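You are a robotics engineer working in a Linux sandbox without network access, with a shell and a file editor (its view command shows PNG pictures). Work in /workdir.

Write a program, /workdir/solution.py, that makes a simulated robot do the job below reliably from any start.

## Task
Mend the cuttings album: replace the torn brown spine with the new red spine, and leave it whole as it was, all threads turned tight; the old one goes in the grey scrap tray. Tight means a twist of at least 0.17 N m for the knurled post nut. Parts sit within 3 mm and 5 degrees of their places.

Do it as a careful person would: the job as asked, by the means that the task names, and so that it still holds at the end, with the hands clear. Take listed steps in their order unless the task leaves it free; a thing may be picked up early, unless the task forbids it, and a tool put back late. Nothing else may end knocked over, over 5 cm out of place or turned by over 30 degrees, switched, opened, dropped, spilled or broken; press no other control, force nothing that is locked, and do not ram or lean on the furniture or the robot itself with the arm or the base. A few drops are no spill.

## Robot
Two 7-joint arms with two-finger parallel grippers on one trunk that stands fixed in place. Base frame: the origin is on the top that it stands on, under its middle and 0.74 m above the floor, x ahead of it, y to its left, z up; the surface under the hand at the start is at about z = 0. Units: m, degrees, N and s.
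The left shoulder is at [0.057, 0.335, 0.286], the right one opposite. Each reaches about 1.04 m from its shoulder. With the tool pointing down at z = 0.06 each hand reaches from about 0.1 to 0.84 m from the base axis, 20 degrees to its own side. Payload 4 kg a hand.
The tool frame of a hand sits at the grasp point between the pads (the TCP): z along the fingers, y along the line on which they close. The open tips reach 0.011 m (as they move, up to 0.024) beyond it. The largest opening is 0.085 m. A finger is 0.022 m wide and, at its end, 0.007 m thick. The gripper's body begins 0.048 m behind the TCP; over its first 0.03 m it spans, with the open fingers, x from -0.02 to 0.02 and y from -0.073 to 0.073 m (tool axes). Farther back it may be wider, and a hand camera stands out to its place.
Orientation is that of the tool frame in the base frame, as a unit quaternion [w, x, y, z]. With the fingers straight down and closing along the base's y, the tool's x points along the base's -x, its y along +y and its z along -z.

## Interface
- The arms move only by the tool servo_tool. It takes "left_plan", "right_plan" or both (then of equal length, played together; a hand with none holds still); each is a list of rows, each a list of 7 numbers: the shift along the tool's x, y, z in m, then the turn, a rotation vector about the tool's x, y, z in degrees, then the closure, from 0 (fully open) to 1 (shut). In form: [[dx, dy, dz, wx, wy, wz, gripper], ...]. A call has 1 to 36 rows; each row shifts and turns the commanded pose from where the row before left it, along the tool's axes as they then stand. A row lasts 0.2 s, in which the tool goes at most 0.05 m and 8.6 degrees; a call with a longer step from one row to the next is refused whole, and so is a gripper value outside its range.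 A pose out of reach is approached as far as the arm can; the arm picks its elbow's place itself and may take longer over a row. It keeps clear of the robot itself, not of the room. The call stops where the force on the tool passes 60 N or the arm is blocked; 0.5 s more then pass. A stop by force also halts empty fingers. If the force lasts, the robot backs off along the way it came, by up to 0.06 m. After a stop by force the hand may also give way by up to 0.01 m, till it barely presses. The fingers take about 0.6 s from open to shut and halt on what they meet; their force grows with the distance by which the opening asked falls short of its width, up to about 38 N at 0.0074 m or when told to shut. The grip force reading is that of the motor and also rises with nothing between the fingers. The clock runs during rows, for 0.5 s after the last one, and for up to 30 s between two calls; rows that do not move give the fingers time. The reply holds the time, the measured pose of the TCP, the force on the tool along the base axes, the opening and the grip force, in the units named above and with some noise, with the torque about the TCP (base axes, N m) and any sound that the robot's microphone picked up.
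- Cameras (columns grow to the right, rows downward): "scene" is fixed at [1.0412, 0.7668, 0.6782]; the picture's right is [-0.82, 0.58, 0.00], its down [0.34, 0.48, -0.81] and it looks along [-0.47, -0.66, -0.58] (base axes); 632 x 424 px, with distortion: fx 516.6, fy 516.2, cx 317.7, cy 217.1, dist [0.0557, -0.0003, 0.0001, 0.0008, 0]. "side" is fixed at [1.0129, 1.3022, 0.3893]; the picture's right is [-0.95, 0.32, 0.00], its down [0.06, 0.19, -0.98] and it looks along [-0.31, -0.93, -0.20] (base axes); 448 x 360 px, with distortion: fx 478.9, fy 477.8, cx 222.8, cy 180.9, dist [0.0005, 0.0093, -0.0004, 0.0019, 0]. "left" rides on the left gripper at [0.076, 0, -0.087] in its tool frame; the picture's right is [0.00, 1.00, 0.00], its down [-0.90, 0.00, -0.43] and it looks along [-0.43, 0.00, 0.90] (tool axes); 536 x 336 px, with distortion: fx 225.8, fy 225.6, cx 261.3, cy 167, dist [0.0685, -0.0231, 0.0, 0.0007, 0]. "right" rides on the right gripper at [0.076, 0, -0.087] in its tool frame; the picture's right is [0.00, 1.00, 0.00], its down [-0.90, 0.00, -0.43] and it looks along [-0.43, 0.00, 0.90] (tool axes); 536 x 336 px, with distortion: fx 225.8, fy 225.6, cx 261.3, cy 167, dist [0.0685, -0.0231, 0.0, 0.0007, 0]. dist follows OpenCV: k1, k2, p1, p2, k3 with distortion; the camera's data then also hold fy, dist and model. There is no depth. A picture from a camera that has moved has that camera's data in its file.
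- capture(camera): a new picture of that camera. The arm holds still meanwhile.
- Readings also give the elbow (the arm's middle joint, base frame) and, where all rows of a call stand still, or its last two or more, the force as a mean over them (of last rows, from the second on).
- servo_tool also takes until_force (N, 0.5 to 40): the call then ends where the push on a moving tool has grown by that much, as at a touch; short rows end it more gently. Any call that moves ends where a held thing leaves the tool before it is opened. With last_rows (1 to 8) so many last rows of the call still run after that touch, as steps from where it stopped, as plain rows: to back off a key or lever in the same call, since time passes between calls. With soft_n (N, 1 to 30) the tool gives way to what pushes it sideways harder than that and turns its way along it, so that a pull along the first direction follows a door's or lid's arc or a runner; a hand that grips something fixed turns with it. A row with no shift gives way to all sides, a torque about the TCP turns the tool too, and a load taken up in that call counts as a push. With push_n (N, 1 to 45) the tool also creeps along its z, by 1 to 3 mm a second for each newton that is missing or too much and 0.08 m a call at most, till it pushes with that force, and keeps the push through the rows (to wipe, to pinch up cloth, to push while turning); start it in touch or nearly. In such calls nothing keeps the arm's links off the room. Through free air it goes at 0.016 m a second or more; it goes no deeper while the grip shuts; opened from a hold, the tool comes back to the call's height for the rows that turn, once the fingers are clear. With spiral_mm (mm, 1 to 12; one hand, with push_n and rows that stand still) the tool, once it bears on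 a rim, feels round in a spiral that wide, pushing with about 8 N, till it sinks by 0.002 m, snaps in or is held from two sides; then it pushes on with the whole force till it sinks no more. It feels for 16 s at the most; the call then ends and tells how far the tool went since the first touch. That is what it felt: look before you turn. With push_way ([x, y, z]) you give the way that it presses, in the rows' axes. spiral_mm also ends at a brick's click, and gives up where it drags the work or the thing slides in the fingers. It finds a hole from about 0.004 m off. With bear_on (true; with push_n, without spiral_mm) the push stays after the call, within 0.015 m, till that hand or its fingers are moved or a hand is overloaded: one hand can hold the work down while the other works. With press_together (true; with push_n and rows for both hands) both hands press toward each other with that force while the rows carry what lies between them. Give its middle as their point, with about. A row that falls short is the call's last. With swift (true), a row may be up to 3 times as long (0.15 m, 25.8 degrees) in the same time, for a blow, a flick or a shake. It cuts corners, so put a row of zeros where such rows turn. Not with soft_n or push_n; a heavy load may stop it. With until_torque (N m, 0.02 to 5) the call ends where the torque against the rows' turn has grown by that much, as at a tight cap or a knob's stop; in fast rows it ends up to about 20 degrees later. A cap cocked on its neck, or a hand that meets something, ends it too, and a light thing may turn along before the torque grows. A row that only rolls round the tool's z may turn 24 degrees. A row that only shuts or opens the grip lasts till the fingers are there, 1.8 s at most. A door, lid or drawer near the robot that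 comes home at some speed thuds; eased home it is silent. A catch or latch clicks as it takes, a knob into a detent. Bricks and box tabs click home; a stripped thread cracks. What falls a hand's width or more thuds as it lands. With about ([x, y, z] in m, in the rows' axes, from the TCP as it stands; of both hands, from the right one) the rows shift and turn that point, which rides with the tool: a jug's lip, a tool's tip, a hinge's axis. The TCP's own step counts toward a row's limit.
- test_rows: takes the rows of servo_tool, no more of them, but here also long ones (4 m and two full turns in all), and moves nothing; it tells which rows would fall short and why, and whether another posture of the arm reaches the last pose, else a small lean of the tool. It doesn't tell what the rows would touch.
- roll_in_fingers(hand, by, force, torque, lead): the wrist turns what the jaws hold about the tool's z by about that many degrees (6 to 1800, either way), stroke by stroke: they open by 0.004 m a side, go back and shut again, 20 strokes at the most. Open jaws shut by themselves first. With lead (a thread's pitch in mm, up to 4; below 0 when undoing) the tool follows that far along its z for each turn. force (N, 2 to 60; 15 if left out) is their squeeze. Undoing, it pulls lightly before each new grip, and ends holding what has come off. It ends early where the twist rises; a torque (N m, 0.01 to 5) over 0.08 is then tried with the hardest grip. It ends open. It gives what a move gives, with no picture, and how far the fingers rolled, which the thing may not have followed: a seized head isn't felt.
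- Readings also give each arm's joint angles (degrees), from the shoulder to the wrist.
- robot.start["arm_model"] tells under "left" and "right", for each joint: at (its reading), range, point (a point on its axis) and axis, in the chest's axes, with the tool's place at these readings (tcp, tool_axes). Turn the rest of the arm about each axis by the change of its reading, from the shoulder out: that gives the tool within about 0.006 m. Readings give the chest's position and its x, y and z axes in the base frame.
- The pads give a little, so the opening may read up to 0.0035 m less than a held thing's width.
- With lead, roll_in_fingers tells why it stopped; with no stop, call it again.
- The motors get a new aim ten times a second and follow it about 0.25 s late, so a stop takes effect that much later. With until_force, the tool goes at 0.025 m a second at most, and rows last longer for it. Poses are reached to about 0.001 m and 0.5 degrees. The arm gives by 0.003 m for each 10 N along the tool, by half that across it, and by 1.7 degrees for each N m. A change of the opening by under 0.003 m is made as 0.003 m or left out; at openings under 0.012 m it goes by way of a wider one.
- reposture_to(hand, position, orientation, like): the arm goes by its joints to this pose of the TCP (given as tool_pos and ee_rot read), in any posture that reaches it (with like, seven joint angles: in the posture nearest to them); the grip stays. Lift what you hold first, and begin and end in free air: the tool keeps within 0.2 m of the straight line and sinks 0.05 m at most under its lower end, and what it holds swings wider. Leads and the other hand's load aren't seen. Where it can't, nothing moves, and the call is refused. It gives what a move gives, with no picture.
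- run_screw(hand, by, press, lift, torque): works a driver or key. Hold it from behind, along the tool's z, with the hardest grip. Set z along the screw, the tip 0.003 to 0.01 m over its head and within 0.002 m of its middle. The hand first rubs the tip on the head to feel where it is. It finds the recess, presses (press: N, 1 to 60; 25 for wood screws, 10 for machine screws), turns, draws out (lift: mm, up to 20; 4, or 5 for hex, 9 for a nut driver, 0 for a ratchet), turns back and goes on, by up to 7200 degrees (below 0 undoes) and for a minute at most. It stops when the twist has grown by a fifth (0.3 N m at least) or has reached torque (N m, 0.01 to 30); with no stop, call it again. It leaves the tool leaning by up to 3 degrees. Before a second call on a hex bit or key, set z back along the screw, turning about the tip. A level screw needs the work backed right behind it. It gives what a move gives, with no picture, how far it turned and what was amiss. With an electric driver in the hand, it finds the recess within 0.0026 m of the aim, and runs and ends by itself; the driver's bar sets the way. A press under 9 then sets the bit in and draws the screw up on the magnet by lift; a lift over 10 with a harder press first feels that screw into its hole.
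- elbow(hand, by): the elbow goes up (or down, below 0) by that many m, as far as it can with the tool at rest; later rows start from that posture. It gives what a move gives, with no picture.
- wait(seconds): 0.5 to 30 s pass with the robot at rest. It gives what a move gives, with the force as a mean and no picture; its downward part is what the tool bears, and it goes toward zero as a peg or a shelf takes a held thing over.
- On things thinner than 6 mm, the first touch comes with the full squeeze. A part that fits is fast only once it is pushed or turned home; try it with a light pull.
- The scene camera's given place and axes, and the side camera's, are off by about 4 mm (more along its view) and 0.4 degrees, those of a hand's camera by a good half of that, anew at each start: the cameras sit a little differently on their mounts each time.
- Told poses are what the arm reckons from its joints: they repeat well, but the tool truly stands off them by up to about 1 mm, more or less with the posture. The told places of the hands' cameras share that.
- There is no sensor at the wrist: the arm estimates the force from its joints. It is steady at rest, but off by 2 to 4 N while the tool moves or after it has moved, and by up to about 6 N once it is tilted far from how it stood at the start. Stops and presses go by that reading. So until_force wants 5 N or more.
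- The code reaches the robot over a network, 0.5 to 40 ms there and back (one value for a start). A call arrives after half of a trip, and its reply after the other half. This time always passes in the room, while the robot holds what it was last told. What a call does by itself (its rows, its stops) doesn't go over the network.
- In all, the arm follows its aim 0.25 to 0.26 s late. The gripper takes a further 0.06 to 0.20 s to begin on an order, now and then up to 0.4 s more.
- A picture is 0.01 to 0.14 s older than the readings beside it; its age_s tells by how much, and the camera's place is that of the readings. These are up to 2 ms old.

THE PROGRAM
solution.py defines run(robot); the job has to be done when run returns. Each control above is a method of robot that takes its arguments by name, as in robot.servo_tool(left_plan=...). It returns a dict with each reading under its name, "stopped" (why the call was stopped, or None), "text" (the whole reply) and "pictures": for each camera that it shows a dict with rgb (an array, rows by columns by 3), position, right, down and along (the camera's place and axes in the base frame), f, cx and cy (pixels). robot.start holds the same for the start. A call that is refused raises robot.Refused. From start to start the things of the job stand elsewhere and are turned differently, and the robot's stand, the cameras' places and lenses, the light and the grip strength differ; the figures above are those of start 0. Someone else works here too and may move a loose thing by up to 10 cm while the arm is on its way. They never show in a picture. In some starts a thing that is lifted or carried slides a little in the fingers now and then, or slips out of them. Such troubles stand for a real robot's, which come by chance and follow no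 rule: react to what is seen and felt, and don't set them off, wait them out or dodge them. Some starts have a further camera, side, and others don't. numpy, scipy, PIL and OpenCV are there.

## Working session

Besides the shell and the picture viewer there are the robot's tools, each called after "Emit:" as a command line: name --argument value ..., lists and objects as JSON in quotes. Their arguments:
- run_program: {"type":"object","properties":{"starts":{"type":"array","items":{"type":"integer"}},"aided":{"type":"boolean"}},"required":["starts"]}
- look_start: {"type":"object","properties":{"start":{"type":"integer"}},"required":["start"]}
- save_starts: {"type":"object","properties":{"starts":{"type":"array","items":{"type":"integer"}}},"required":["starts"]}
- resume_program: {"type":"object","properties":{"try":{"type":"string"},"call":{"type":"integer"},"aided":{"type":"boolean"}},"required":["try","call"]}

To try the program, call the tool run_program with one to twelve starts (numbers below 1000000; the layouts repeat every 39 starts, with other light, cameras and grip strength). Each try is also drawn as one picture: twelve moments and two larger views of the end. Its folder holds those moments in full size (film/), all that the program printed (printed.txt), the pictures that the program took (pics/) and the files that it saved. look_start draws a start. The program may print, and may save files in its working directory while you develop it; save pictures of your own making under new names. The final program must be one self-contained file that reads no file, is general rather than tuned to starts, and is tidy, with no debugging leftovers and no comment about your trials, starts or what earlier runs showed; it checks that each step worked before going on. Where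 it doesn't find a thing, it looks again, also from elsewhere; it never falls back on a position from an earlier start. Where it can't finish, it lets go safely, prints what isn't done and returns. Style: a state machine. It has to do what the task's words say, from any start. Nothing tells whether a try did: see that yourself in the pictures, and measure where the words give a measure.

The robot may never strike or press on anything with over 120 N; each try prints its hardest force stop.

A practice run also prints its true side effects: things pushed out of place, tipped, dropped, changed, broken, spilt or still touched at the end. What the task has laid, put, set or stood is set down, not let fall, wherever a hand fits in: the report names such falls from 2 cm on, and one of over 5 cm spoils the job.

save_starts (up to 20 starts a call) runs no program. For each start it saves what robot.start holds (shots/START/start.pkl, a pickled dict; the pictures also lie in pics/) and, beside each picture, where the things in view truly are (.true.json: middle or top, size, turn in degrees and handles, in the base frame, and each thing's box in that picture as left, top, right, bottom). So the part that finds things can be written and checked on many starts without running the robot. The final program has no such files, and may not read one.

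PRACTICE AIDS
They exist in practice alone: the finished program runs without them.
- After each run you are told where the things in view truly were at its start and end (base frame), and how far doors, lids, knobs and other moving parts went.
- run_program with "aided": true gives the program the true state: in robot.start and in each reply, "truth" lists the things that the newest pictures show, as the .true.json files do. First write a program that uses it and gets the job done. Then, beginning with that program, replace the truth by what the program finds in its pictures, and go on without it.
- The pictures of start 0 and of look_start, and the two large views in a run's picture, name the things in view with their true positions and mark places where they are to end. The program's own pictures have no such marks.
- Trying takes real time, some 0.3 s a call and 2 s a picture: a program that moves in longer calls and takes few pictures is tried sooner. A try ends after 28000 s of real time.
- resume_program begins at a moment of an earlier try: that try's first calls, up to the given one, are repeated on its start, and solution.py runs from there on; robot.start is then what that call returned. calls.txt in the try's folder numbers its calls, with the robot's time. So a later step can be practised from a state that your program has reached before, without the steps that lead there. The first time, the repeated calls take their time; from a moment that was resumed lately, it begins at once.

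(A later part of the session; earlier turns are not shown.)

```bash
cd /workdir; cat src/g_hands.py
```

```text
# ---------------------------------------------------------------- handling

CARRY = 0.072  # height of a carried part's lowest edge, a little over the posts
BACK_OFF = shift(z=-0.07)  # from a grasp to where the fingers are clear of a standing spine
NUT_START = 0.069  # height of a nut's top as it meets its thread
LEAD = 0.001  # of the posts' thread
FULL_TURN, LEAST_TURN = 1800, 1400  # degrees from a nut's start to its seat; tight much sooner, it has gone on askew


def carried(part, pose):
    """The part's pose when it is carried level over this place."""
    top = pose @ part.hold.top
    return shift(*top[:2, 3], CARRY + part.hold.height) @ spin(Z, heading(top)) @ inverse(part.hold.top)


class Hands:
    """Picks parts up and lays them down."""

    def __init__(self, eyes):
        self.eyes, self.album, self.source = eyes, eyes.album, None
        self.blocked, self.turned = collections.defaultdict(list), dict.fromkeys(eyes.nuts, FULL_TURN)

    @property
    def arm(self):
        return self.eyes.arm

    def choices(self, part):
        """The turns, leans and offsets with which a part may be taken."""
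        if part.shape is NUT:
            return itertools.product(range(0, 360, 15), [0], [0] if part.where == "seat" else [0, 0.004, -0.004])
        leans = (0, 6, -6, 12, -12, 18, -18) if part.shape.height > 0.02 else (0, 6, -6)
        if part is self.eyes.new and part.overturned:
            leans = [45]
        return itertools.product((0, 180), leans, (0, 0.02, -0.02, 0.04, -0.04, 0.06, -0.06))

    def crowding(self, part, grasp):
        """How likely the fingers are to meet something on their way down to a grasp."""
        half, tool = part.hold.width / 2 + 0.004, part.pose @ grasp
        tips = apply(tool, list(itertools.product((-0.012, 0, 0.012), (half, half + 0.008, -half, -half - 0.008),
                                                  [tip_reach(2 * half)])))
        count = sum(behind(tips, tool[:3, 3] + Z, other.shape, other.pose).sum() for other in self.eyes.others(part))
        tried = sum(max(0, 1 - gap(old, grasp)[0] / 0.04 - abs(wrap(2 * (heading(old) - heading(grasp)))) / 120)
                    for old in self.blocked[part])
        return 6 * np.sqrt(count) + 9 * tried

    def plan(self, part, goals, turning):
        """The arm and grasp that best suit taking a part to one of the goals, the first for choice.

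        turning is 1 or -1 where the wrist needs room to do a nut up or to undo it.
        """
        if part is self.eyes.new and part.overturned:
            goals = [part.pose]
        options = []
        for flip, lean, along in self.choices(part):
            grasp = part.grasp(flip, lean, along)
            awkward = self.crowding(part, grasp) + abs(lean) / 5 + 16 * abs(along) / part.shape.length
            for arm in self.eyes.cell.arms:
                ways = [sum(arm.strain(pose @ grasp) for pose in (goal, carried(part, goal))) + 6 * rank
                        for rank, goal in enumerate(goals)]
                cost = (min(ways) + sum(arm.strain(pose @ grasp) for pose in (part.pose, carried(part, part.pose)))
                        + abs(turning) * abs(arm.twist(part.pose @ grasp) + 30 * turning) / 60)
                options.append((cost + awkward + 0.6 * (arm is not self.arm), arm, (flip, lean, along)))
        return min(options, key=lambda option: option[0])[1:]

    def approach(self, part, goals, turning=0):
        """Bring open fingers down round a part, after a look at it; returns the grasp."""
        eyes, sure = self.eyes, False
        for _ in range(5):
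            (arm, choice), expected = self.plan(part, goals(), turning), part.pose
            eyes.use(arm)
            hover = arm.nearer(shift(z=0.05) @ expected @ part.grasp(*choice))
            arm.travel(hover)
            views = [arm.look()]
            if part.carrier is self.album and not eyes.track(self.album, views):
                eyes.find(self.album)
            elif part.where != "seat" and not eyes.track(part, views) and not sure:
                eyes.find(part)
                sure = gap(expected, part.pose)[0] < 0.004  # it lies still, and merely shows badly from the grasp
            elif gap(expected, part.pose)[0] < 0.012:
                grasp, expected = part.grasp(*choice), part.pose
                if not self.descend(part, grasp):
                    self.blocked[part].append(grasp)
                elif part.where != "seat" or eyes.track(self.album, [arm.look()]) and gap(expected, part.pose)[0] < 0.003:
                    self.blocked[part].clear()
                    return grasp
                arm.move(hover, 0.01)
        raise Trouble(f"the fingers do not get down round the {part.name}")

    def descend(self, part, grasp):
        """Lower the open fingers to a grasp, narrowing them if they meet something; returns whether they got there."""
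        arm, tool = self.arm, part.pose @ grasp
        span, across = part.hold.span(part.roll), tool[:3, 1]
        slack = part.hold.depth * 0.6 if part.overturned else 0.0015 + 0.006 * abs(across[2])
        way = unit(Z - across * across[2]) * (part.hold.depth + 0.01 + 0.03 * abs(across[2]))  # in the pads' plane
        arm.grip(span + 0.0115)
        arm.settle(shift(*way) @ tool)
        if arm.feel(tool) < slack:
            return True
        arm.grip(span + 0.005)
        return arm.feel(tool, 10) < slack

    def seize(self, part, grasp):
        """Close the fingers on a part that they stand round."""
        arm, self.source, span = self.arm, part.pose, part.hold.span(part.roll)
        part.put(at_height(arm.pose @ inverse(grasp), self.source[2, 3]), arm, "hand")
        arm.load = part
        arm.grip(part.hold.width - 0.008)
        if arm.opening > span + 0.004:
            self.release(self.source, None, "lost")
            raise Trouble(f"the fingers do not close on the {part.name}")

    def lift(self, part, grasp):
        """Take a part, raise it to carrying height and see how it sits in the fingers."""
        arm, start, where = self.arm, self.arm.pose, part.where
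        self.seize(part, grasp)
        self.hoist()
        arm.move(arm.nearer(self.tool_for(carried(part, part.pose))), 0.01)
        view = arm.look()
        caught = where == "seat" and not self.eyes.track(self.album, [view]) and arm.reading("contact_force")[2] < -4.5
        if caught or not (self.eyes.track_held(part, view) or where == "seat"):
            arm.move(shift(z=0.01) @ start, 0.01, until_force=10)
            arm.feel(start, 10)
            self.release(self.source, None, "lost")
            raise Trouble(f"the {part.name} does not come up as it should")

    def hoist(self):
        """Draw the held part straight up until it would clear the posts."""
        arm, part = self.arm, self.arm.load
        rise = POST_TOP + part.hold.depth + 0.004 - (part.pose @ part.hold.top)[2, 3]
        if rise > 0 and arm.feel(shift(z=rise) @ arm.pose, 15) < -0.007:
            raise Trouble(f"the {part.name} does not come free")

    def pick(self, part, goals, turning=0):
        self.lift(part, self.approach(part, goals, turning))

    def tool_for(self, pose):
        """Where the tool has to be for the held part to be at this pose."""
        return pose @ inverse(self.arm.load.local)

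    def carry(self, pose):
        """Bring the held part to a pose, at carrying height unless it is nearly there."""
        part, goal = self.arm.load, self.arm.nearer(self.tool_for(pose))
        far = np.linalg.norm(goal[:2, 3] - self.arm.pose[:2, 3]) > 0.012
        self.arm.travel(goal, far * self.tool_for(carried(part, pose))[2, 3])

    def align(self, place, tolerance):
        """Hold the part at a place over the album, measuring both in the same picture."""
        arm, part = self.arm, self.arm.load
        ends = np.outer([1, -1], X * min(POST_X, part.shape.length / 2))
        for _ in range(5):
            self.carry(self.album.pose @ place)
            arm.settle(self.tool_for(self.album.pose @ place))
            view = arm.look()
            self.eyes.track_held(part, view)
            seen = self.eyes.follow(self.album, view)
            miss = np.abs(apply(part.pose, ends) - apply(self.album.pose @ place, ends))[:, :2].max()
            if seen and miss < tolerance:
                return
        if not seen or miss > 0.004:
            raise Trouble(f"the {part.name} cannot be lined up with the album")

    def lower(self, place, slack):
        """Lower the held part until it bears; returns whether that is within slack of the place."""
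        goal = self.tool_for(shift(z=-0.003) @ place)
        return self.arm.feel(goal) < 0.003 + slack or self.arm.feel(goal, 11) < 0.003 + slack

    def release(self, pose, carrier, where, away=None):
        """Open the fingers on a part that lies at this pose and draw the hand away, upwards as a rule."""
        arm, part = self.arm, self.arm.load
        arm.load = None
        arm.grip(arm.opening + 0.012)
        part.put(pose, carrier, where)
        away = max(0.05, 0.11 - arm.pose[2, 3]) * Z if away is None else away
        arm.move(arm.nearer(shift(*away) @ arm.pose), 0.015)

    def park(self):
        """Lay the held part in its waiting place on the album, or back where it lay if it is overturned."""
        part = self.arm.load
        if part.overturned:
            self.carry(shift(z=0.008) @ self.source)
            self.lower(self.source, 0.005)
            return self.release(part.pose, None, "lost")
        self.align(carried(part, part.park), 0.003)
        above = shift(z=0.008) @ self.album.pose @ part.park
        self.carry(above)
        if not self.lower(self.album.pose @ part.park, 0.005):
            raise Trouble(f"something is in the way of the {part.name}")
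        self.release(self.album.pose @ part.park, self.album, "park")

    def second_grip(self, spine, pose):
        """The strain, arm and grasp with which a spine that stands at this pose is best taken by its flange."""
        grasp = shift(z=-0.002) @ spine.shape.holds[0].grasp(90 - 90 * np.sign(pose[2, 0]), 45)
        ways = [(arm.strain(pose @ grasp) + arm.strain(pose @ grasp @ BACK_OFF) + (arm is not self.arm)
                 + min(arm.strain(self.album.pose @ place @ grasp) for place in (spine.park, spine.seat)), arm, grasp)
                for arm in self.eyes.cell.arms]
        return min(ways, key=lambda way: way[0])

    def stand_up(self):
        """Stand the held, overturned spine on its end between the posts."""
        album, spine, arm = self.album, self.arm.load, self.arm
        end = np.sign(inverse(spine.local)[:3, :3] @ -Z)[0]  # the end that the hand leans towards goes up
        stands = [album.pose @ shift(0, 0.012, COVER_TOP + spine.shape.length / 2) @ spin(Z, yaw) @ spin(Y, -90 * end)
                  @ shift(*-spine.shape.centre) for yaw in range(0, 360, 10)]
        stand = min(stands, key=lambda pose: self.second_grip(spine, pose)[0]
                    + arm.strain(self.tool_for(pose)) + arm.strain(self.tool_for(pose) @ BACK_OFF))
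        self.carry(shift(z=CARRY - COVER_TOP) @ stand)
        self.eyes.track_held(spine, arm.look())
        arm.settle(self.tool_for(shift(z=0.008) @ stand))
        if not self.lower(stand, 0.005):
            raise Trouble(f"the {spine.name} cannot be stood on the album")
        self.release(stand, album, "loose", arm.pose[:3, :3] @ BACK_OFF[:3, 3])

    def take_standing(self, spine):
        """Take a spine that stands on its end, from the side that belongs on top."""
        self.arm.travel(self.arm.nearer(at_height(self.arm.pose, HIGH)))
        _, arm, grasp = self.second_grip(spine, spine.pose)
        self.eyes.use(arm)
        arm.grip(0.07)
        arm.travel(arm.nearer(spine.pose @ grasp @ BACK_OFF), HIGH)
        self.eyes.track(spine, [arm.look()])
        arm.move(spine.pose @ grasp, 0.01)
        arm.settle(spine.pose @ grasp)
        spine.hold = spine.shape.holds[0]
        self.seize(spine, grasp)
        arm.move(shift(z=CARRY - COVER_TOP) @ arm.pose, 0.01)

    def thread(self, seat):
        """Lower the held part over the posts, down to its seat."""
        part = self.arm.load
        above = at_height(seat, POST_TOP + part.shape.thickness + 0.004)
        if part.shape.height > 0.02:
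            self.align(carried(part, seat), 0.003)
        for x, y in ((0, 0), *CROSS):
            self.align(above, 0.0006)
            aside = shift(0.0012 * x, 0.0012 * y)
            self.arm.settle(self.tool_for(self.album.pose @ aside @ above))
            if self.lower(self.album.pose @ aside @ seat, 0.0025):
                return
            self.hoist()
        raise Trouble(f"the {part.name} does not go over the posts")

    def take_off(self, part):
        """Move a part from the posts to its waiting place."""
        if part.where == "park":
            return
        grasp = self.approach(part, lambda: [self.album.pose @ part.park], -(part.shape is NUT))
        if part.shape is NUT and part.where == "seat":
            self.unscrew(part)
        self.lift(part, grasp)
        self.park()
        self.eyes.confirm(part)

    def put_on(self, part):
        """Move a flat part onto the posts."""
        if part.where == "seat":
            return
        self.pick(part, lambda: [self.album.pose @ part.seat])
        self.thread(part.seat)
        self.release(self.album.pose @ part.seat, self.album, "seat")
        self.eyes.confirm(part)

    def turn_nut(self, nut, degrees, **options):
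        """One run of strokes; returns why it stopped, or else leaves the tool's axis on the post for the next."""
        arm = self.arm
        rolled, stopped = arm.roll(degrees, lead=np.copysign(1000 * LEAD, degrees), **options)
        self.turned[nut] += rolled
        if "nothing" in stopped:
            nut.where = "lost"
            raise Trouble("there is no nut between the fingers")
        if not stopped:
            top = NUT_START - LEAD * np.clip(self.turned[nut], 0, LEAST_TURN) / 360
            tool = at_height(nut.pose, top) @ nut.grasp(0, 0, 0)
            arm.settle(plumb(frame((*tool[:2, 3], min(tool[2, 3], arm.pose[2, 3])), arm.pose[:3, :3])))
        return stopped

    def unscrew(self, nut):
        """Undo a nut until it hangs in the fingers."""
        if not any("come off" in self.turn_nut(nut, -1800, force=25) for _ in range(6)):
            raise Trouble("a nut does not come off its post")
        nut.put(at_height(nut.pose, NUT_START), self.album)
        self.turned[nut] = 0

    def screw_on(self, nut):
        """Start a nut on its post and turn it tight."""
        if nut.where == "seat":
            self.approach(nut, lambda: [nut.pose], 1)
        else:
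            self.pick(nut, lambda: [self.album.pose @ nut.seat], 1)
            if abs(nut.local[0, 3]) > 0.003:  # too far off the tool's axis to be turned
                self.park()
                self.pick(nut, lambda: [self.album.pose @ nut.seat], 1)
            self.thread(at_height(nut.seat, NUT_START))
            self.arm.load, self.turned[nut] = None, 0
            nut.put(self.album.pose @ nut.seat, self.album, "seat")
        stops = (self.turn_nut(nut, degrees, force=15, torque=0.35) for degrees in (300, 1800, 1800, 1800, 1800))
        if not any("rose to the torque" in stopped or "too hard" in stopped for stopped in stops):
            nut.where = "lost"
            raise Trouble("a nut does not catch its thread")
        self.arm.grip(0.04)
        self.arm.move(self.arm.nearer(shift(z=0.04) @ self.arm.pose), 0.015)
        if self.turned[nut] < LEAST_TURN:
            self.take_off(nut)
            raise Trouble("a nut went on askew")
        nut.where = "tight"
        self.eyes.confirm(nut)

    def let_go(self):
        """After trouble: lay down what is held, open the fingers and lift the hand."""
        arm, part = self.arm, self.arm.load
        if arm.holding:
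            try:
                self.hoist()
                return self.park()
            except Trouble:
                if arm.holding:
                    arm.feel(shift(z=-part.pose[2, 3]) @ arm.pose)
        if part:
            self.release(part.pose, None, "lost")
        else:
            arm.grip(max(arm.asked, min(arm.opening + 0.01, 0.04)))
            arm.move(arm.nearer(at_height(arm.pose, max(arm.pose[2, 3], 0.12))), 0.01)
```

```bash
cd /workdir; cat src/h_job.py
```

```text
# ---------------------------------------------------------------- the job

class State(enum.Enum):
    SURVEY = "finding the album, the new spine and the tray"
    UNDO_NUTS = "taking the post nuts off"
    LIFT_BAR = "taking the clamp bar off"
    LIFT_STRIP = "taking the packing strip off"
    SCRAP_OLD = "putting the brown spine in the tray"
    FIT_SPINE = "fitting the red spine"
    FIT_STRIP = "putting the packing strip back"
    FIT_BAR = "putting the clamp bar back"
    DO_UP_NUTS = "turning the post nuts tight"
    INSPECT = "checking the finished album"
    RECOVER = "clearing the hand after trouble"
    GIVE_UP = "leaving the rest undone"
    DONE = "done"


class Job:
    """The state machine: each state does one step, checks it and names the next."""

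    ATTEMPTS = 8

    def __init__(self, robot):
        self.cell = Cell(robot)
        self.eyes = Eyes(self.cell)
        self.hands = Hands(self.eyes)
        self.failed, self.failures = State.SURVEY, collections.Counter()

    def run(self):
        state = State.SURVEY
        while state is not State.DONE:
            try:
                state = getattr(self, state.name.lower())()
            except Trouble as trouble:
                print(f"Trouble while {state.value}: {trouble}.")
                if state is State.GIVE_UP:
                    return
                if state is not State.RECOVER:
                    self.failed = State.DO_UP_NUTS if state is State.INSPECT else state
                self.failures[self.failed] += 1
                state = State.RECOVER if self.failures[self.failed] <= self.ATTEMPTS else State.GIVE_UP

    def survey(self):
        eyes = self.eyes
        for arm in self.cell.arms:
            arm.untangle()
            if self.failures:
                arm.park()
        views = eyes.overview()
        eyes.sight(eyes.album, views, (0.4, 0), 0.65)
        for arm in self.cell.arms[::-1]:
            eyes.calibrate(arm)
        views += eyes.look_over(eyes.album.footprint, (HIGH, HIGH))
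        eyes.sight(eyes.new, views, eyes.album.pose[:2, 3], 0.55)
        eyes.work_area = (eyes.album.pose[:2, 3] + eyes.new.pose[:2, 3]) / 2
        eyes.sight(eyes.tray, views, eyes.work_area, WORK_RADIUS)
        return State.UNDO_NUTS

    def undo_nuts(self):
        for nut in self.eyes.nuts:
            self.hands.take_off(nut)
        return State.LIFT_BAR

    def lift_bar(self):
        self.hands.take_off(self.eyes.bar)
        return State.LIFT_STRIP

    def lift_strip(self):
        self.hands.take_off(self.eyes.strip)
        return State.SCRAP_OLD

    def scrap_old(self):
        eyes, hands, old, tray = self.eyes, self.hands, self.eyes.old, self.eyes.tray

        def places():
            level = inverse(old.hold.top)
            inside = shift(0, 0.002 - apply(level, old.shape.centre)[1], 0.004 + old.hold.height) @ level
            both = [tray.pose @ spin(Z, yaw) @ inside for yaw in (0, 180)]
            return sorted(both, key=lambda place: abs(wrap(heading(place) - heading(old.pose))))

        if old.where == "tray":
            return State.FIT_SPINE
        eyes.find(tray)
        hands.pick(old, places)
        arm = hands.arm
        place = min(places(), key=lambda place: arm.strain(hands.tool_for(place)) + gap(place, old.pose)[1] / 60)
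        place = inverse(tray.pose) @ place
        short = 0.1 * np.sign(apply(inverse(tray.pose), old.pose[:3, 3])[0])
        for _ in range(3):
            beside = [carried(old, tray.pose @ shift(short, y) @ place) for y in (0.04, -0.04)]
            hands.carry(min(beside, key=lambda pose: arm.strain(hands.tool_for(pose))))
            view, expected = arm.look(), tray.pose
            eyes.track_held(old, view)
            if eyes.follow(tray, view) and gap(expected, tray.pose)[0] < 0.012:
                break
        else:
            raise Trouble("the tray does not stay where it was seen")
        hands.carry(carried(old, tray.pose @ place))
        hands.carry(shift(z=0.03) @ tray.pose @ place)
        if not hands.lower(tray.pose @ place, 0.008):
            raise Trouble("the brown spine does not go into the tray")
        settling = np.eye(4) if old.overturned else shift(0, -0.008, -0.034) @ ON_ITS_EDGES
        hands.release(tray.pose @ place @ settling, None, "tray")
        eyes.confirm(old)
        return State.FIT_SPINE

    def fit_spine(self):
        hands, new, album = self.hands, self.eyes.new, self.eyes.album
        if new.where == "seat":
            return State.FIT_STRIP
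        if new.where == "unknown":
            self.eyes.find(new)
        parked, steep = new.where == "park", abs(new.pose[2, 1]) > 0.35
        places = [new.seat] if parked else [new.park, new.seat] if steep else [new.seat, new.park]
        if new.standing:
            hands.take_standing(new)
        else:
            hands.pick(new, lambda: [album.pose @ place for place in places])
        if new.overturned:
            hands.stand_up()
            return State.FIT_SPINE
        to_seat, to_park = (hands.arm.strain(hands.tool_for(carried(new, album.pose @ place))) for place in (new.seat, new.park))
        askew = abs(new.local[2, 1]) > 0.1 or abs(new.local[2, 0]) > 0.5
        if not parked and to_park < to_seat + 10 and (askew or to_seat > to_park + 10):
            hands.park()
            return State.FIT_SPINE
        hands.thread(new.seat @ spin(X, -1.5))
        hands.release(album.pose @ new.seat, album, "seat")
        self.eyes.confirm(new)
        return State.FIT_STRIP

    def fit_strip(self):
        self.hands.put_on(self.eyes.strip)
        return State.FIT_BAR

    def fit_bar(self):
        self.hands.put_on(self.eyes.bar)
        return State.DO_UP_NUTS

    def do_up_nuts(self):
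        for nut in self.eyes.nuts:
            if nut.where != "tight":
                self.hands.screw_on(nut)
        return State.INSPECT

    def inspect(self):
        eyes = self.eyes
        eyes.find(eyes.album)
        for nut in eyes.nuts:
            eyes.confirm(nut)
        for arm in self.cell.arms:
            arm.park()
        print("The album is mended.")
        return State.DONE

    def recover(self):
        eyes = self.eyes
        if eyes.arm:
            self.hands.let_go()
            eyes.arm.untangle()
        if self.failed is not State.SURVEY and not eyes.new.standing:
            eyes.find(eyes.album)
            for part in eyes.parts:
                if part.where == "lost":
                    eyes.find(part)
        return self.failed

    def give_up(self):
        steps = list(State)
        print("Not done: " + "; ".join(step.value for step in steps[steps.index(self.failed):steps.index(State.RECOVER)]) + ".")
        if self.eyes.arm:
            self.hands.let_go()
        for arm in self.cell.arms:
            arm.park()
        return State.DONE


def run(robot):
    Job(robot).run()
```

```bash
cd /workdir; cat tmp/b4.py; echo ------; cat dev/rr.py; echo ------; cat dev/overlay.py; echo -----; cat dev/drop.py; echo -----; cat dev/mock.py
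```

```text
exec(open('/workdir/dev/rr.py').read())
# chain the in-hand nut fits of FIT phase with other priors; error relative to album, in tool x/y
OPT={'old':None,'.5/3':(.0005,.003),'.8/2':(.0008,.002),'.3/3':(.0003,.003),'1/1':(.001,.001)}
E={k:[] for k in OPT}
ds=[d for d in sorted(glob.glob('/workdir/runs/0*_start*')) if os.path.exists(d+'/rec.pkl') and int(os.path.basename(d)[:3])>=16]
for d in ds[int(sys.argv[1])::2]:
    r=Run(os.path.basename(d)); T={c:t for k,c,t in r.rec if k=='truth'}; L=open(d+'/log.txt',errors='ignore').read().split('\n')
    on=False; chain=None; around=None
    for j,l in enumerate(L):
        if 'DO_UP_NUTS' in l: on=True
        if not on: continue
        m=re.search(r'around post nut (\S+) (\S+)',l)
        if m: chain={}; around=np.array([float(m[1]),float(m[2]),0])/1e3; last=None
        if 'DROP' in l or 'release' in l or 'PRINT' in l: chain=None
        m=re.search(r'#(\d+)    fit(\d+) nut hand',l)
        if m and chain is not None and int(m[1])!=last and int(m[1]) in T:
            c=last=int(m[1]); f=r.fit(int(m[2])); tool=r.v[c]['tool']
            h=next(re.search(r'held post nut \w+ (\S+) (\S+) (\S+)',x) for x in L[j:] if 'held' in x)
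            al=[x[2]['pose'] for x in r.rec if x[0]=='fit' and x[1]==c and x[2]['shape']=='ALBUM' and x[2]['score']>.8]
            tt={t['name']:t for t in T[c] if 'centre' in t}; ns=[t for t in T[c] if 'nut' in t['name']]
            for k,o in OPT.items():
                if o is None: p=apply(tool@FINGERS_DOWN,[float(h[i])/1e3 for i in(1,2,3)])
                else:
                    if k not in chain:
                        off=-f['guess'][:3,:3]@around; chain[k]=inverse(tool)@shift(*tool[:3,0]*(tool[:3,0]@off))@f['guess']
                    P,s=measure(f['views'],NUT,tool@chain[k],[o[0],o[0],o[1],0,0,0],0,f['others'],9); chain[k]=inverse(tool)@P; p=P[:3,3]
                if al and ns and 'brass clamp bar' in tt:
                    t=min(ns,key=lambda t:np.linalg.norm(t['centre']-p)); bar=np.array(tt['brass clamp bar']['centre'])
                    if np.linalg.norm((p-al[-1][:3,3])[:2])<.09 and abs(bar[2]-.05)<.002:
                        e=(p-al[-1][:3,3])-(np.array(t['centre'])+[0,0,.005]-[bar[0],bar[1],0]); E[k].append((*(e@tool[:3,:3])*1e3,os.path.basename(d),c))
pickle.dump(E,open(f'/workdir/tmp/b4_{sys.argv[1]}.pkl','wb'))
------
"""helpers to replay the recorded views and fits of a run"""
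exec(open('/workdir/dev/v1.py').read())
import json,re
class Run:
    def __init__(s,name):
        s.dir=glob.glob(f'/workdir/runs/{name}*')[0]; s.rec=pickle.load(open(s.dir+'/rec.pkl','rb'))
        s.v={c:d for k,c,d in s.rec if k=='view'}
        s.files={}; s.wood={side:wood_tone(np.array(Image.open(f'{s.dir}/pics/000_{side}.png').convert('RGB'),np.float32)) for side in('left','right')}
        for side in('left','right'):
            fs=sorted(glob.glob(f'{s.dir}/pics/*_{side}.png'),key=lambda f:int(os.path.basename(f).split('_')[0]))[1:]
            cs=[c for c,d in s.v.items() if d['side']==side]
            s.files.update(zip(cs,fs))
    def view(s,c,mount=None):
        d=s.v[c]; T=d['told']
        p=dict(rgb=np.array(Image.open(s.files[c]).convert('RGB')),right=T[:3,0],down=T[:3,1],along=T[:3,2],position=T[:3,3],f=d['focal'][0],fy=d['focal'][1],cx=d['centre'][0]+.5,cy=d['centre'][1]+.5,dist=d['dist'])
        v=View(p,d['mount'] if mount is None else mount,s.wood[d['side']]); v.tool=d['tool']; v.opening=d['opening']; v.n=c
        return v.hide(d['tool'],finger_hulls(d['opening']))
    def fit(s,i):
        f=dict(s.rec[i][2]); f['shape']=globals()[f['shape']]; f['others']=[(globals()[n],p) for n,p in f['others']]
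        f['views']=[s.view(c,f['mount']) for c in f['views'] if c is not None]; return f
    def show(s,i,k=2,pose=None):
        f=s.fit(i); return [draw(v,[(f['shape'],f['pose'] if pose is None else pose,f['others'])],k) for v in f['views']]
    def redo(s,i,**kw):
        f=s.fit(i); f.update(kw); return measure(f['views'],f['shape'],f['guess'],f['spread'],f['slide']*(f['shape'] is not NUT),f['others'],f['reach'])
------


# ================================================================ dev overlay
import pickle, time, traceback
_LOG = open('log.txt', 'w'); _REC = []; _J = [None]; _N = [0]
def _ps(P):
    e = Rotation.from_matrix(P[:3, :3]).as_euler('ZYX', degrees=True); return '%.1f %.1f %.1f y%.1f p%.1f r%.1f' % (*(P[:3, 3] * 1e3), *e)
def _log(*a):
    t = _J[0].cell.readings['clock'] if _J[0] else 0
    _LOG.write('%6.1f #%d ' % (t, _N[0]) + ' '.join(str(x) for x in a) + '\n'); _LOG.flush()
def _wrap(cls, name, before=None, after=None):
    f = getattr(cls, name)
    def g(self, *a, **k):
        if before: before(self, *a, **k)
        r = f(self, *a, **k)
        if after: after(r, self, *a, **k)
        return r
    setattr(cls, name, g)
_MOV = open('moves.txt', 'w'); _AIM = [None]
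def _aimed(self, poses, **o): _AIM[0] = poses[-1]
_wrap(Arm, 'play', before=_aimed)
def _called(r, self, name, **k):
    _N[0] += 1
    if name != 'capture':
        a = self.arms['right' in (k.get('hand') or '') or 'right_plan' in k]
        _MOV.write('%d %.1f %s %s n%d | %s | e %s | J %s el %s F %s w%.1f %s\n' % (_N[0], r['clock'], name[:5], a.side[0], len(k.get(a.side + '_plan', [])), _ps(a.pose @ FINGERS_DOWN), _ps(inverse(_AIM[0]) @ a.pose) if name == 'servo_tool' else '', np.round(a.reading('joint angles')).astype(int), np.round(a.reading('elbow'), 2), a.reading('contact_force'), a.opening * 1e3, [l for l in r['text'].split('\n') if not l.startswith(('left_', 'right_', 'chest', 'clock')) or 'short' in l])); _MOV.flush()
    if name == 'roll_in_fingers' or r.get('stopped'):
        s = k.get('hand') or ('left' if 'left_plan' in k else 'right')
        _log('  ', name[:5], s[0], r.get('fingers rolled', ''), (r.get('stopped') or '')[:70], 'z%.1f w%.1f' % (r[s + '_tool_pos'][2] * 1e3, r[s + '_grip_width'] * 1e3), 'F', r[s + '_contact_force'], 'J3,7 %.0f %.0f' % (r[s + '_joint angles'][2], r[s + '_joint angles'][6]))
    for l in r.get('text', '').split('\n'):
        if 'sound' in l.lower() or 'heard' in l.lower(): _log('   SOUND', l[:120])
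    if r.get('truth') and name == 'capture': _REC.append(('truth', _N[0], r['truth']))
_wrap(Cell, 'call', after=_called)
def _looked(v, self):
    v.n = _N[0]; _REC.append(('view', v.n, dict(side=self.side, told=v.told.copy(), mount=v.mount.copy(), tool=self.pose, opening=self.opening, focal=v.focal, centre=v.centre, dist=v.dist)))
_wrap(Arm, 'look', after=_looked)
_NAMES = {id(globals()[k]): k for k in ('ALBUM', 'TRAY', 'NUT', 'BAR', 'STRIP', 'BROWN_SPINE', 'RED_SPINE')}
def _fitted(r, self, thing, views, guess, spread, slide=0.0, reach=12):
    _REC.append(('fit', _N[0], dict(shape=_NAMES[id(thing.shape)], views=[getattr(v, 'n', None) for v in views], mount=views[0].mount.copy(), guess=guess, spread=thing.spread(*spread), slide=slide, reach=reach, others=[(_NAMES[id(o.shape)], guess @ o.local if o.carrier is thing else o.pose) for o in self.others(thing)], pose=r[0], score=r[1])))
    _log('   fit%d' % (len(_REC) - 1), thing.name.split()[0 if 'spine' in thing.name else -1], thing.where, '%.2f' % r[1], 'd', _ps(inverse(guess) @ r[0]))
_wrap(Eyes, 'fit', after=_fitted)
_wrap(Eyes, 'identify', after=lambda r, s, t, v, p: _log('  identify', t.name, r, t.where, _ps(t.pose), 'cpu%.0f' % time.process_time()))
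_wrap(Eyes, 'track_held', after=lambda r, s, p, v: _log('  held', p.name, r, _ps(FINGERS_DOWN @ p.local), 'w%.1f' % (s.arm.opening * 1e3)))
_wrap(Eyes, 'calibrate', after=lambda r, s, a: _log('  calibrated', a.side, _ps(a.mount), '| album', _ps(s.album.pose)))
_wrap(Hands, 'plan', after=lambda r, s, p, g, t: _log('  plan', p.name, r[0].side, r[1]))
_wrap(Hands, 'lower', after=lambda r, s, place, slack: _log('  lowered', r, _ps(inverse(place) @ s.arm.load.pose)))
_wrap(Hands, 'release', before=lambda s, pose, c, w, *a: _log('  release', s.arm.load.name, w))
_wrap(Hands, 'stand_up', before=lambda s: _log('  TURN_OVER', _ps(s.source)))
_wrap(Hands, 'take_standing', after=lambda r, s, p: _log('  turned', s.arm.side))
_wrap(Hands, 'approach', after=lambda r, s, p, *a: _log('  around', p.name, _ps(inverse(p.pose) @ s.arm.pose @ inverse(r))))
def _dump():
    pickle.dump(_REC, open('rec.pkl', 'wb'))
for _s in State:
    if _s is not State.DONE: _wrap(Job, _s.name.lower(), before=lambda s, _s=_s: (_log(_s.name), _dump()))
_print = print
def print(*a):
    _log('PRINT', *a); _print('%.0f' % _J[0].cell.readings['clock'], *a)
def run(robot):
    _J[0] = job = Job(robot)
    try: job.run()
    except Exception: _log(traceback.format_exc()); _print(traceback.format_exc()[-600:])
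    _log('END'); _dump()
-----


# ================================================================ dev: practise recovery by letting parts go at random
_RNG = [None]; _MODE = [None]; _DROPS = collections.Counter()
def _lifting(self, part, grasp):
    if _RNG[0] is None: _RNG[0] = np.random.default_rng(int(abs(self.album.pose[:3].sum()) * 1e7))
    r = _RNG[0]; _MODE[0] = None
    if sum(_DROPS.values()) < 7 and _DROPS[part] < 2 and r.random() < (0.6 if part.shape.height > 0.02 else 0.42):
        _MODE[0] = r.choice(['hoist', 'carry', 'end'], p=[.1, .78, .12])
_wrap(Hands, 'lift', before=_lifting)
_play = Arm.play
def _dropping(self, poses, **o):
    r, m = _RNG[0], _MODE[0]
    if self.load and m and len(poses) > 2:
        way = poses[-1][:3, 3] - self.pose[:3, 3]; k = None
        if m == 'hoist' and o and way[2] > 0: k = r.integers(len(poses) // 2, len(poses))
        if m == 'carry' and not o and np.hypot(*way[:2]) > 0.015 and r.random() < 0.6: k = r.integers(1, len(poses))
        if m != 'hoist' and o and way[2] < 0 and self.load.shape is not NUT: k = 1
        if k is not None:
            _MODE[0] = None; part, asked = self.load, self.asked; _DROPS[part] += 1
            _play(self, list(poses[:k]), **o)
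            _log('  DROP', part.name, m, 'in album frame', _ps(inverse(_J[0].eyes.album.pose) @ part.pose))
            self.load = None; self.asked = self.opening + 0.007; _play(self, [self.pose]); _play(self, [self.pose])
            self.asked = asked; self.load = part; _play(self, [self.pose])
            return _play(self, list(poses[k:]), **o)
    return _play(self, poses, **o)
Arm.play = _dropping
-----
exec(open('/workdir/dev/lib.py').read())
import types
class Mock:
    class Refused(Exception): pass
    def __init__(s,n):
        s.n=n; s.t=truth(n); s.start=start(n); s.r=dict(s.start); s.clock=0; s.bad=collections.defaultdict(float); s.turns=0; s.notes=[]
        s.P={}; s.J={}
        for k in('left','right'):
            w,x,y,z=s.r[k+'_ee_rot']; s.P[k]=frame(s.r[k+'_tool_pos'],Rotation.from_quat([x,y,z,w]).as_matrix()); s.J[k]=s.r[k+'_joint angles'][6]*(1 if k=='left' else -1)
    def arm(s,k): return [a for a in s.job.cell.arms if a.side==k][0]
    def out(s,**kw):
        for k in('left','right'):
            x,y,z,w=Rotation.from_matrix(s.P[k][:3,:3]).as_quat(); s.r[k+'_ee_rot']=[w,x,y,z]; s.r[k+'_tool_pos']=s.P[k][:3,3].tolist()
            if s.J[k] is not None: s.r[k+"_joint angles"]=[s.arm(k).base_sense*s.arm(k).azimuth(s.P[k])]+[0]*4+[70]+[s.J[k]*(1 if k=='left' else -1)]; s.r[k+'_elbow']=[0.057,.335*(1 if k=='left' else -1),.7]
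        return {**s.r,'stopped':None,'clock':s.clock,**kw}
    def note(s,k,v):
        if v>s.bad[k]: s.bad[k]=v; s.bad_at[k]=s.state
    bad_at={}
    def check(s,k):
        a=s.arm(k); P=s.P[k]; tw=a.twist(P); s.J[k]=tw if s.J[k] is None else s.J[k]+wrap(tw-s.J[k])
        st=np.linalg.norm(apply(P,WRIST)-a.shoulder)
        if os.environ.get('V') and st>.73: sys.stdout.write(f'{s.state} {k} {P[:3,3]} {st:.3f} tw {tw:.0f}\n')
        way=apply(P,WRIST)-a.shoulder; fp=np.arccos(min(1,st/.76))-np.arcsin(way[2]/st); f=np.r_[unit(way[:2])*np.cos(fp),-np.sin(fp)]; j6=np.degrees(np.arccos(f@P[:3,2])); s.note('j6',j6); s.note('j6min',180-j6); s.note('long',st); s.note('short',1-st); s.note('twist',abs(s.J[k])*(P[2,3]<.29 or s.state!='SURVEY'))
        pts=[[x,y,z] for x in(-.02,.02) for y in(-.073,.073) for z in(-.048,-.09)]+[[.1,y,z] for y in(-.03,.03) for z in(-.065,-.11)]+[[0,y,.02] for y in(-.05,.05)]+[[x,y,z] for x,y in((.05,0),(-.05,0),(0,.05),(0,-.05)) for z in(-.2,-.31)]
        pts=apply(P,pts)
        if a.load: sh=a.load.shape; pts=np.r_[pts,apply(P@a.load.local,[[x*sh.length/2,y*sh.width/2,z] for x in(-1,0,1) for y in(-1,1) for z in(0,-sh.height)])]
        s.note('wall',-pts[:,1].min()+s.t.get('small linen hamper',{'centre':[0,-.6]})['centre'][1]+0.15)
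        s.note('other',0.3-np.linalg.norm(apply(P,WRIST)[:2]-apply(s.P['left' if k=='right' else 'right'],WRIST)[:2])); s.note('base',0.3-np.linalg.norm(pts[:,:2]-a.other_base,axis=1).min())
        for name in('album leaflet','small linen hamper'):
            if name not in s.t: continue
            t=s.t[name]; F=true_flat(t); L,W,H=t['size']
            if (F[:2,1]@(s.A[:2,3]-F[:2,3]))<0: F=F@spin(Z,180)
            q=apply(inverse(F),pts); d=np.c_[abs(q[:,0])-L/2,abs(q[:,1])-W/2,q[:,2]-max(H,.133)]
            if 'leaf' in name: d=np.c_[d,((q[:,1]-W/2)*H+q[:,2]*W)/np.hypot(H,W)]
            s.note(name[-6:],0.3-d.max(1).min())
    def servo_tool(s,left_plan=None,right_plan=None,**o):
        k='left' if left_plan else 'right'; rows=left_plan or right_plan; assert len(rows)<=36
        for r in rows:
            assert np.linalg.norm(r[:3])<=.05 and np.linalg.norm(r[3:6])<=8.6 and 0<=r[6]<=1,r
            s.P[k]=s.P[k]@frame(r[:3],turn(r[3:6])); s.check(k); s.clock+=.2
        a=s.arm(k); s.r[k+'_grip_width']=max((1-r[6])*.085,a.load.hold.width if a.load else 0); s.clock+=.5
        return s.out()
    def reposture_to(s,hand,position,orientation,like):
        s.P[hand]=frame(position,Rotation.from_quat(np.roll(orientation,-1)).as_matrix()); s.J[hand]=None; s.check(hand); s.notes.append('REPOSTURE'); return s.out()
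    def elbow(s,**k): s.clock+=2; return s.out()
    def roll_in_fingers(s,hand,by,**k):
        s.turns+=1; s.clock+=50; s.r[hand+'_grip_width']=.025; s.r[hand+'_contact_force']=[0,0,0]
        return s.out(**{'fingers rolled':by,'stopped':None if s.turns%3 else 'it has come off' if by<0 else 'rose to the torque'})
class V:
    mount=np.eye(4)
def mock(n):
    R=Mock(n); t=R.t; R.A=true_album(t); T={'album':R.A,'red spine':true_red(t['new red spine']),'scrap tray':true_flat(t['grey scrap tray'])}
    if os.environ.get('FLIP'):
        g=np.random.default_rng(n+1000*int(os.environ['FLIP'])); P=T['red spine']
        for _ in range(200):
            u=g.random(); xy=P[:2,3]*u+R.A[:2,3]*(1-u)+g.normal(0,.06,2); Q=shift(*xy,0)@spin(Z,heading(P)*u+(heading(P)+wrap(heading(R.A)-heading(P)))*(1-u)+g.normal(0,15))@SPINE_RESTS[g.choice([2,2,3,4])]
            q=apply(inverse(R.A)@Q,np.outer(np.linspace(-.12,.12,9),X))
            if not ((abs(q[:,0])<.145)&(q[:,1]>-.045)).any() and q[:,1].max()<.15: break
        T['red spine']=Q
    Arm.look=lambda s:V(); Eyes.overview=lambda s:[]; Eyes.sightings=lambda s,th,v,*a:[at_height(shift(*T[th.name][:3,3])@spin(Z,heading(T[th.name]))@shift(y=th.shape.middle),0)]
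    Eyes.fit=lambda s,th,v,g,*a,**k:(g,1.0)
    def ident(s,th,v,p): return s.note(th,T[th.name] if th.name in T else th.pose)
    Eyes.identify=ident
    G=globals(); G['patches']=lambda *a:[R.A@shift(0,.086)]; G['fit_edges']=lambda v,s,g,*a:g; G['support']=lambda v,s,p,*a:1.0 if gap(p,R.A)[1]<5 else 0
    def lower(s,place,slack): s.arm.feel(s.tool_for(place)); return True
    Hands.lower=lower
    job=R.job=Job(R)
    def lift(s,part,grasp):
        c=s.choice=CH[0]; d=np.degrees(np.arcsin(abs(grasp[1,2]))); R.notes.append(part.name.split()[0 if 'spine' in part.name else 1][:3]+':'+c[1].side[0]+('%+d'%c[3] if c[3] else '')+('@%d'%round((grasp@shift(z=.022))[0,3]*100) if abs((grasp@shift(z=.022))[0,3])>.01 else '')+('d%.0f'%d if d>1 else '')); return LIFT(s,part,grasp)
    Hands.lift=lift
    for st in State:
        if st is not State.DONE:
            def wrapd(f=getattr(job,st.name.lower()),st=st): R.state=st.name; return f()
            setattr(job,st.name.lower(),wrapd)
    G['print']=lambda *a:R.notes.append(a[0]) if 'mended' not in a[0] else None
    job.run(); del G['print']
    b=R.bad; print(n,'J6 %.0f..%.0f oth %.2f'%(180-b['j6min'],b['j6'],.3-b['other']),'t%.0f long %.3f short %.3f tw %.0f base %.2f leaf %.2f ham %.2f wall %.2f'%(R.clock,b['long'],1-b['short'],b['twist'],.3-b['base'],.3-b['eaflet'],.3-b['hamper'],.3-b['wall']),' '.join(R.notes),{k:v for k,v in R.bad_at.items() if (k=='long' and b[k]>.7245) or (k=='twist' and b[k]>160) or (k in('eaflet','hamper','base') and b[k]>.275) or (k=='other' and b[k]>.13) or (k=='short' and b[k]>.735)} or '')
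LIFT=Hands.lift; CH=[None]; PLAN=Hands.plan
def plan(s,part,*a): r=PLAN(s,part,*a); CH[0]=(part,r[0],*r[1]); return r
Hands.plan=plan
for n in (map(int,sys.argv[1:]) if len(sys.argv)>1 else range(39)): mock(n)
```

```bash
cd /workdir; cat dev/ed.py dev/mk.sh dev/sum.py tmp/msum.sh; ls; ls runs 2>/dev/null | tail -30; df -h . | tail -1
```

```text
def sub(f,a,b,n=1):
    f='/workdir/src/'+{'a':'a_geom','b':'b_arm','c':'c_view','d':'d_shape','e':'e_fit','f':'f_things','g':'g_hands','h':'h_job'}[f]+'.py' if len(f)==1 else f
    s=open(f).read(); assert s.count(a)==n,(f,a,s.count(a)); open(f,'w').write(s.replace(a,b))
#!/bin/sh
cd /workdir; cat src/*.py dev/overlay.py $1 > solution.py; python3 -m py_compile solution.py && cp -r src bak/src_$(date +%d_%H%M%S); wc -l solution.py
import sys,glob,re,os
for d in sorted(glob.glob('/workdir/runs/'+sys.argv[1])):
    L=open(d+'/log.txt').read().split('\n'); out=[]
    n=lambda s:sum(bool(re.search(s,l)) for l in L)
    rolls=[re.search(r'roll_ \w (\S+) (.*?) z',l) for l in L if ' roll_ ' in l]
    print(os.path.basename(d),'plan',n('  plan '),'idF',n('identify .* False'),'idT',n('identify .* True'),'heldF',n('held .* False'),'lowF',n('lowered False'),'snd',n('SOUND'),'rolls',' '.join('%d%s'%(float(r[1]),'T' if 'rose to the torque' in r[2] else 'o' if 'come off' in r[2] else '?' if r[2].strip() else '') for r in rolls))
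    for l in L:
        if 'SOUND' in l or ('PRINT' in l and 'mended' not in l) or 'Error' in l: print('     ',re.sub(r'\s+',' ',l)[:150])
awk '{split($3,j,"\\.\\."); if (j[1]<15||j[2]>108||$5<0.17||$8>0.7245||$14<0.06||$16<0.04||$0~/Trouble/) print}' $1 | cut -c1-250
__pycache__
bak
dev
pics
runs
shots
solution.py
src
start0
tmp
019_start62
019_start64
019_start65
019_start66
019_start68
019_start72
020_start101
020_start104
020_start108
020_start109
020_start111
020_start112
020_start114
020_start76
020_start77
020_start78
020_start80
020_start92
021_start120
021_start122
021_start125
021_start128
021_start132
021_start135
021_start139
021_start140
021_start142
021_start147
021_start151
021_start153
/dev/vda        252G  5.1G   77G   7% /
```

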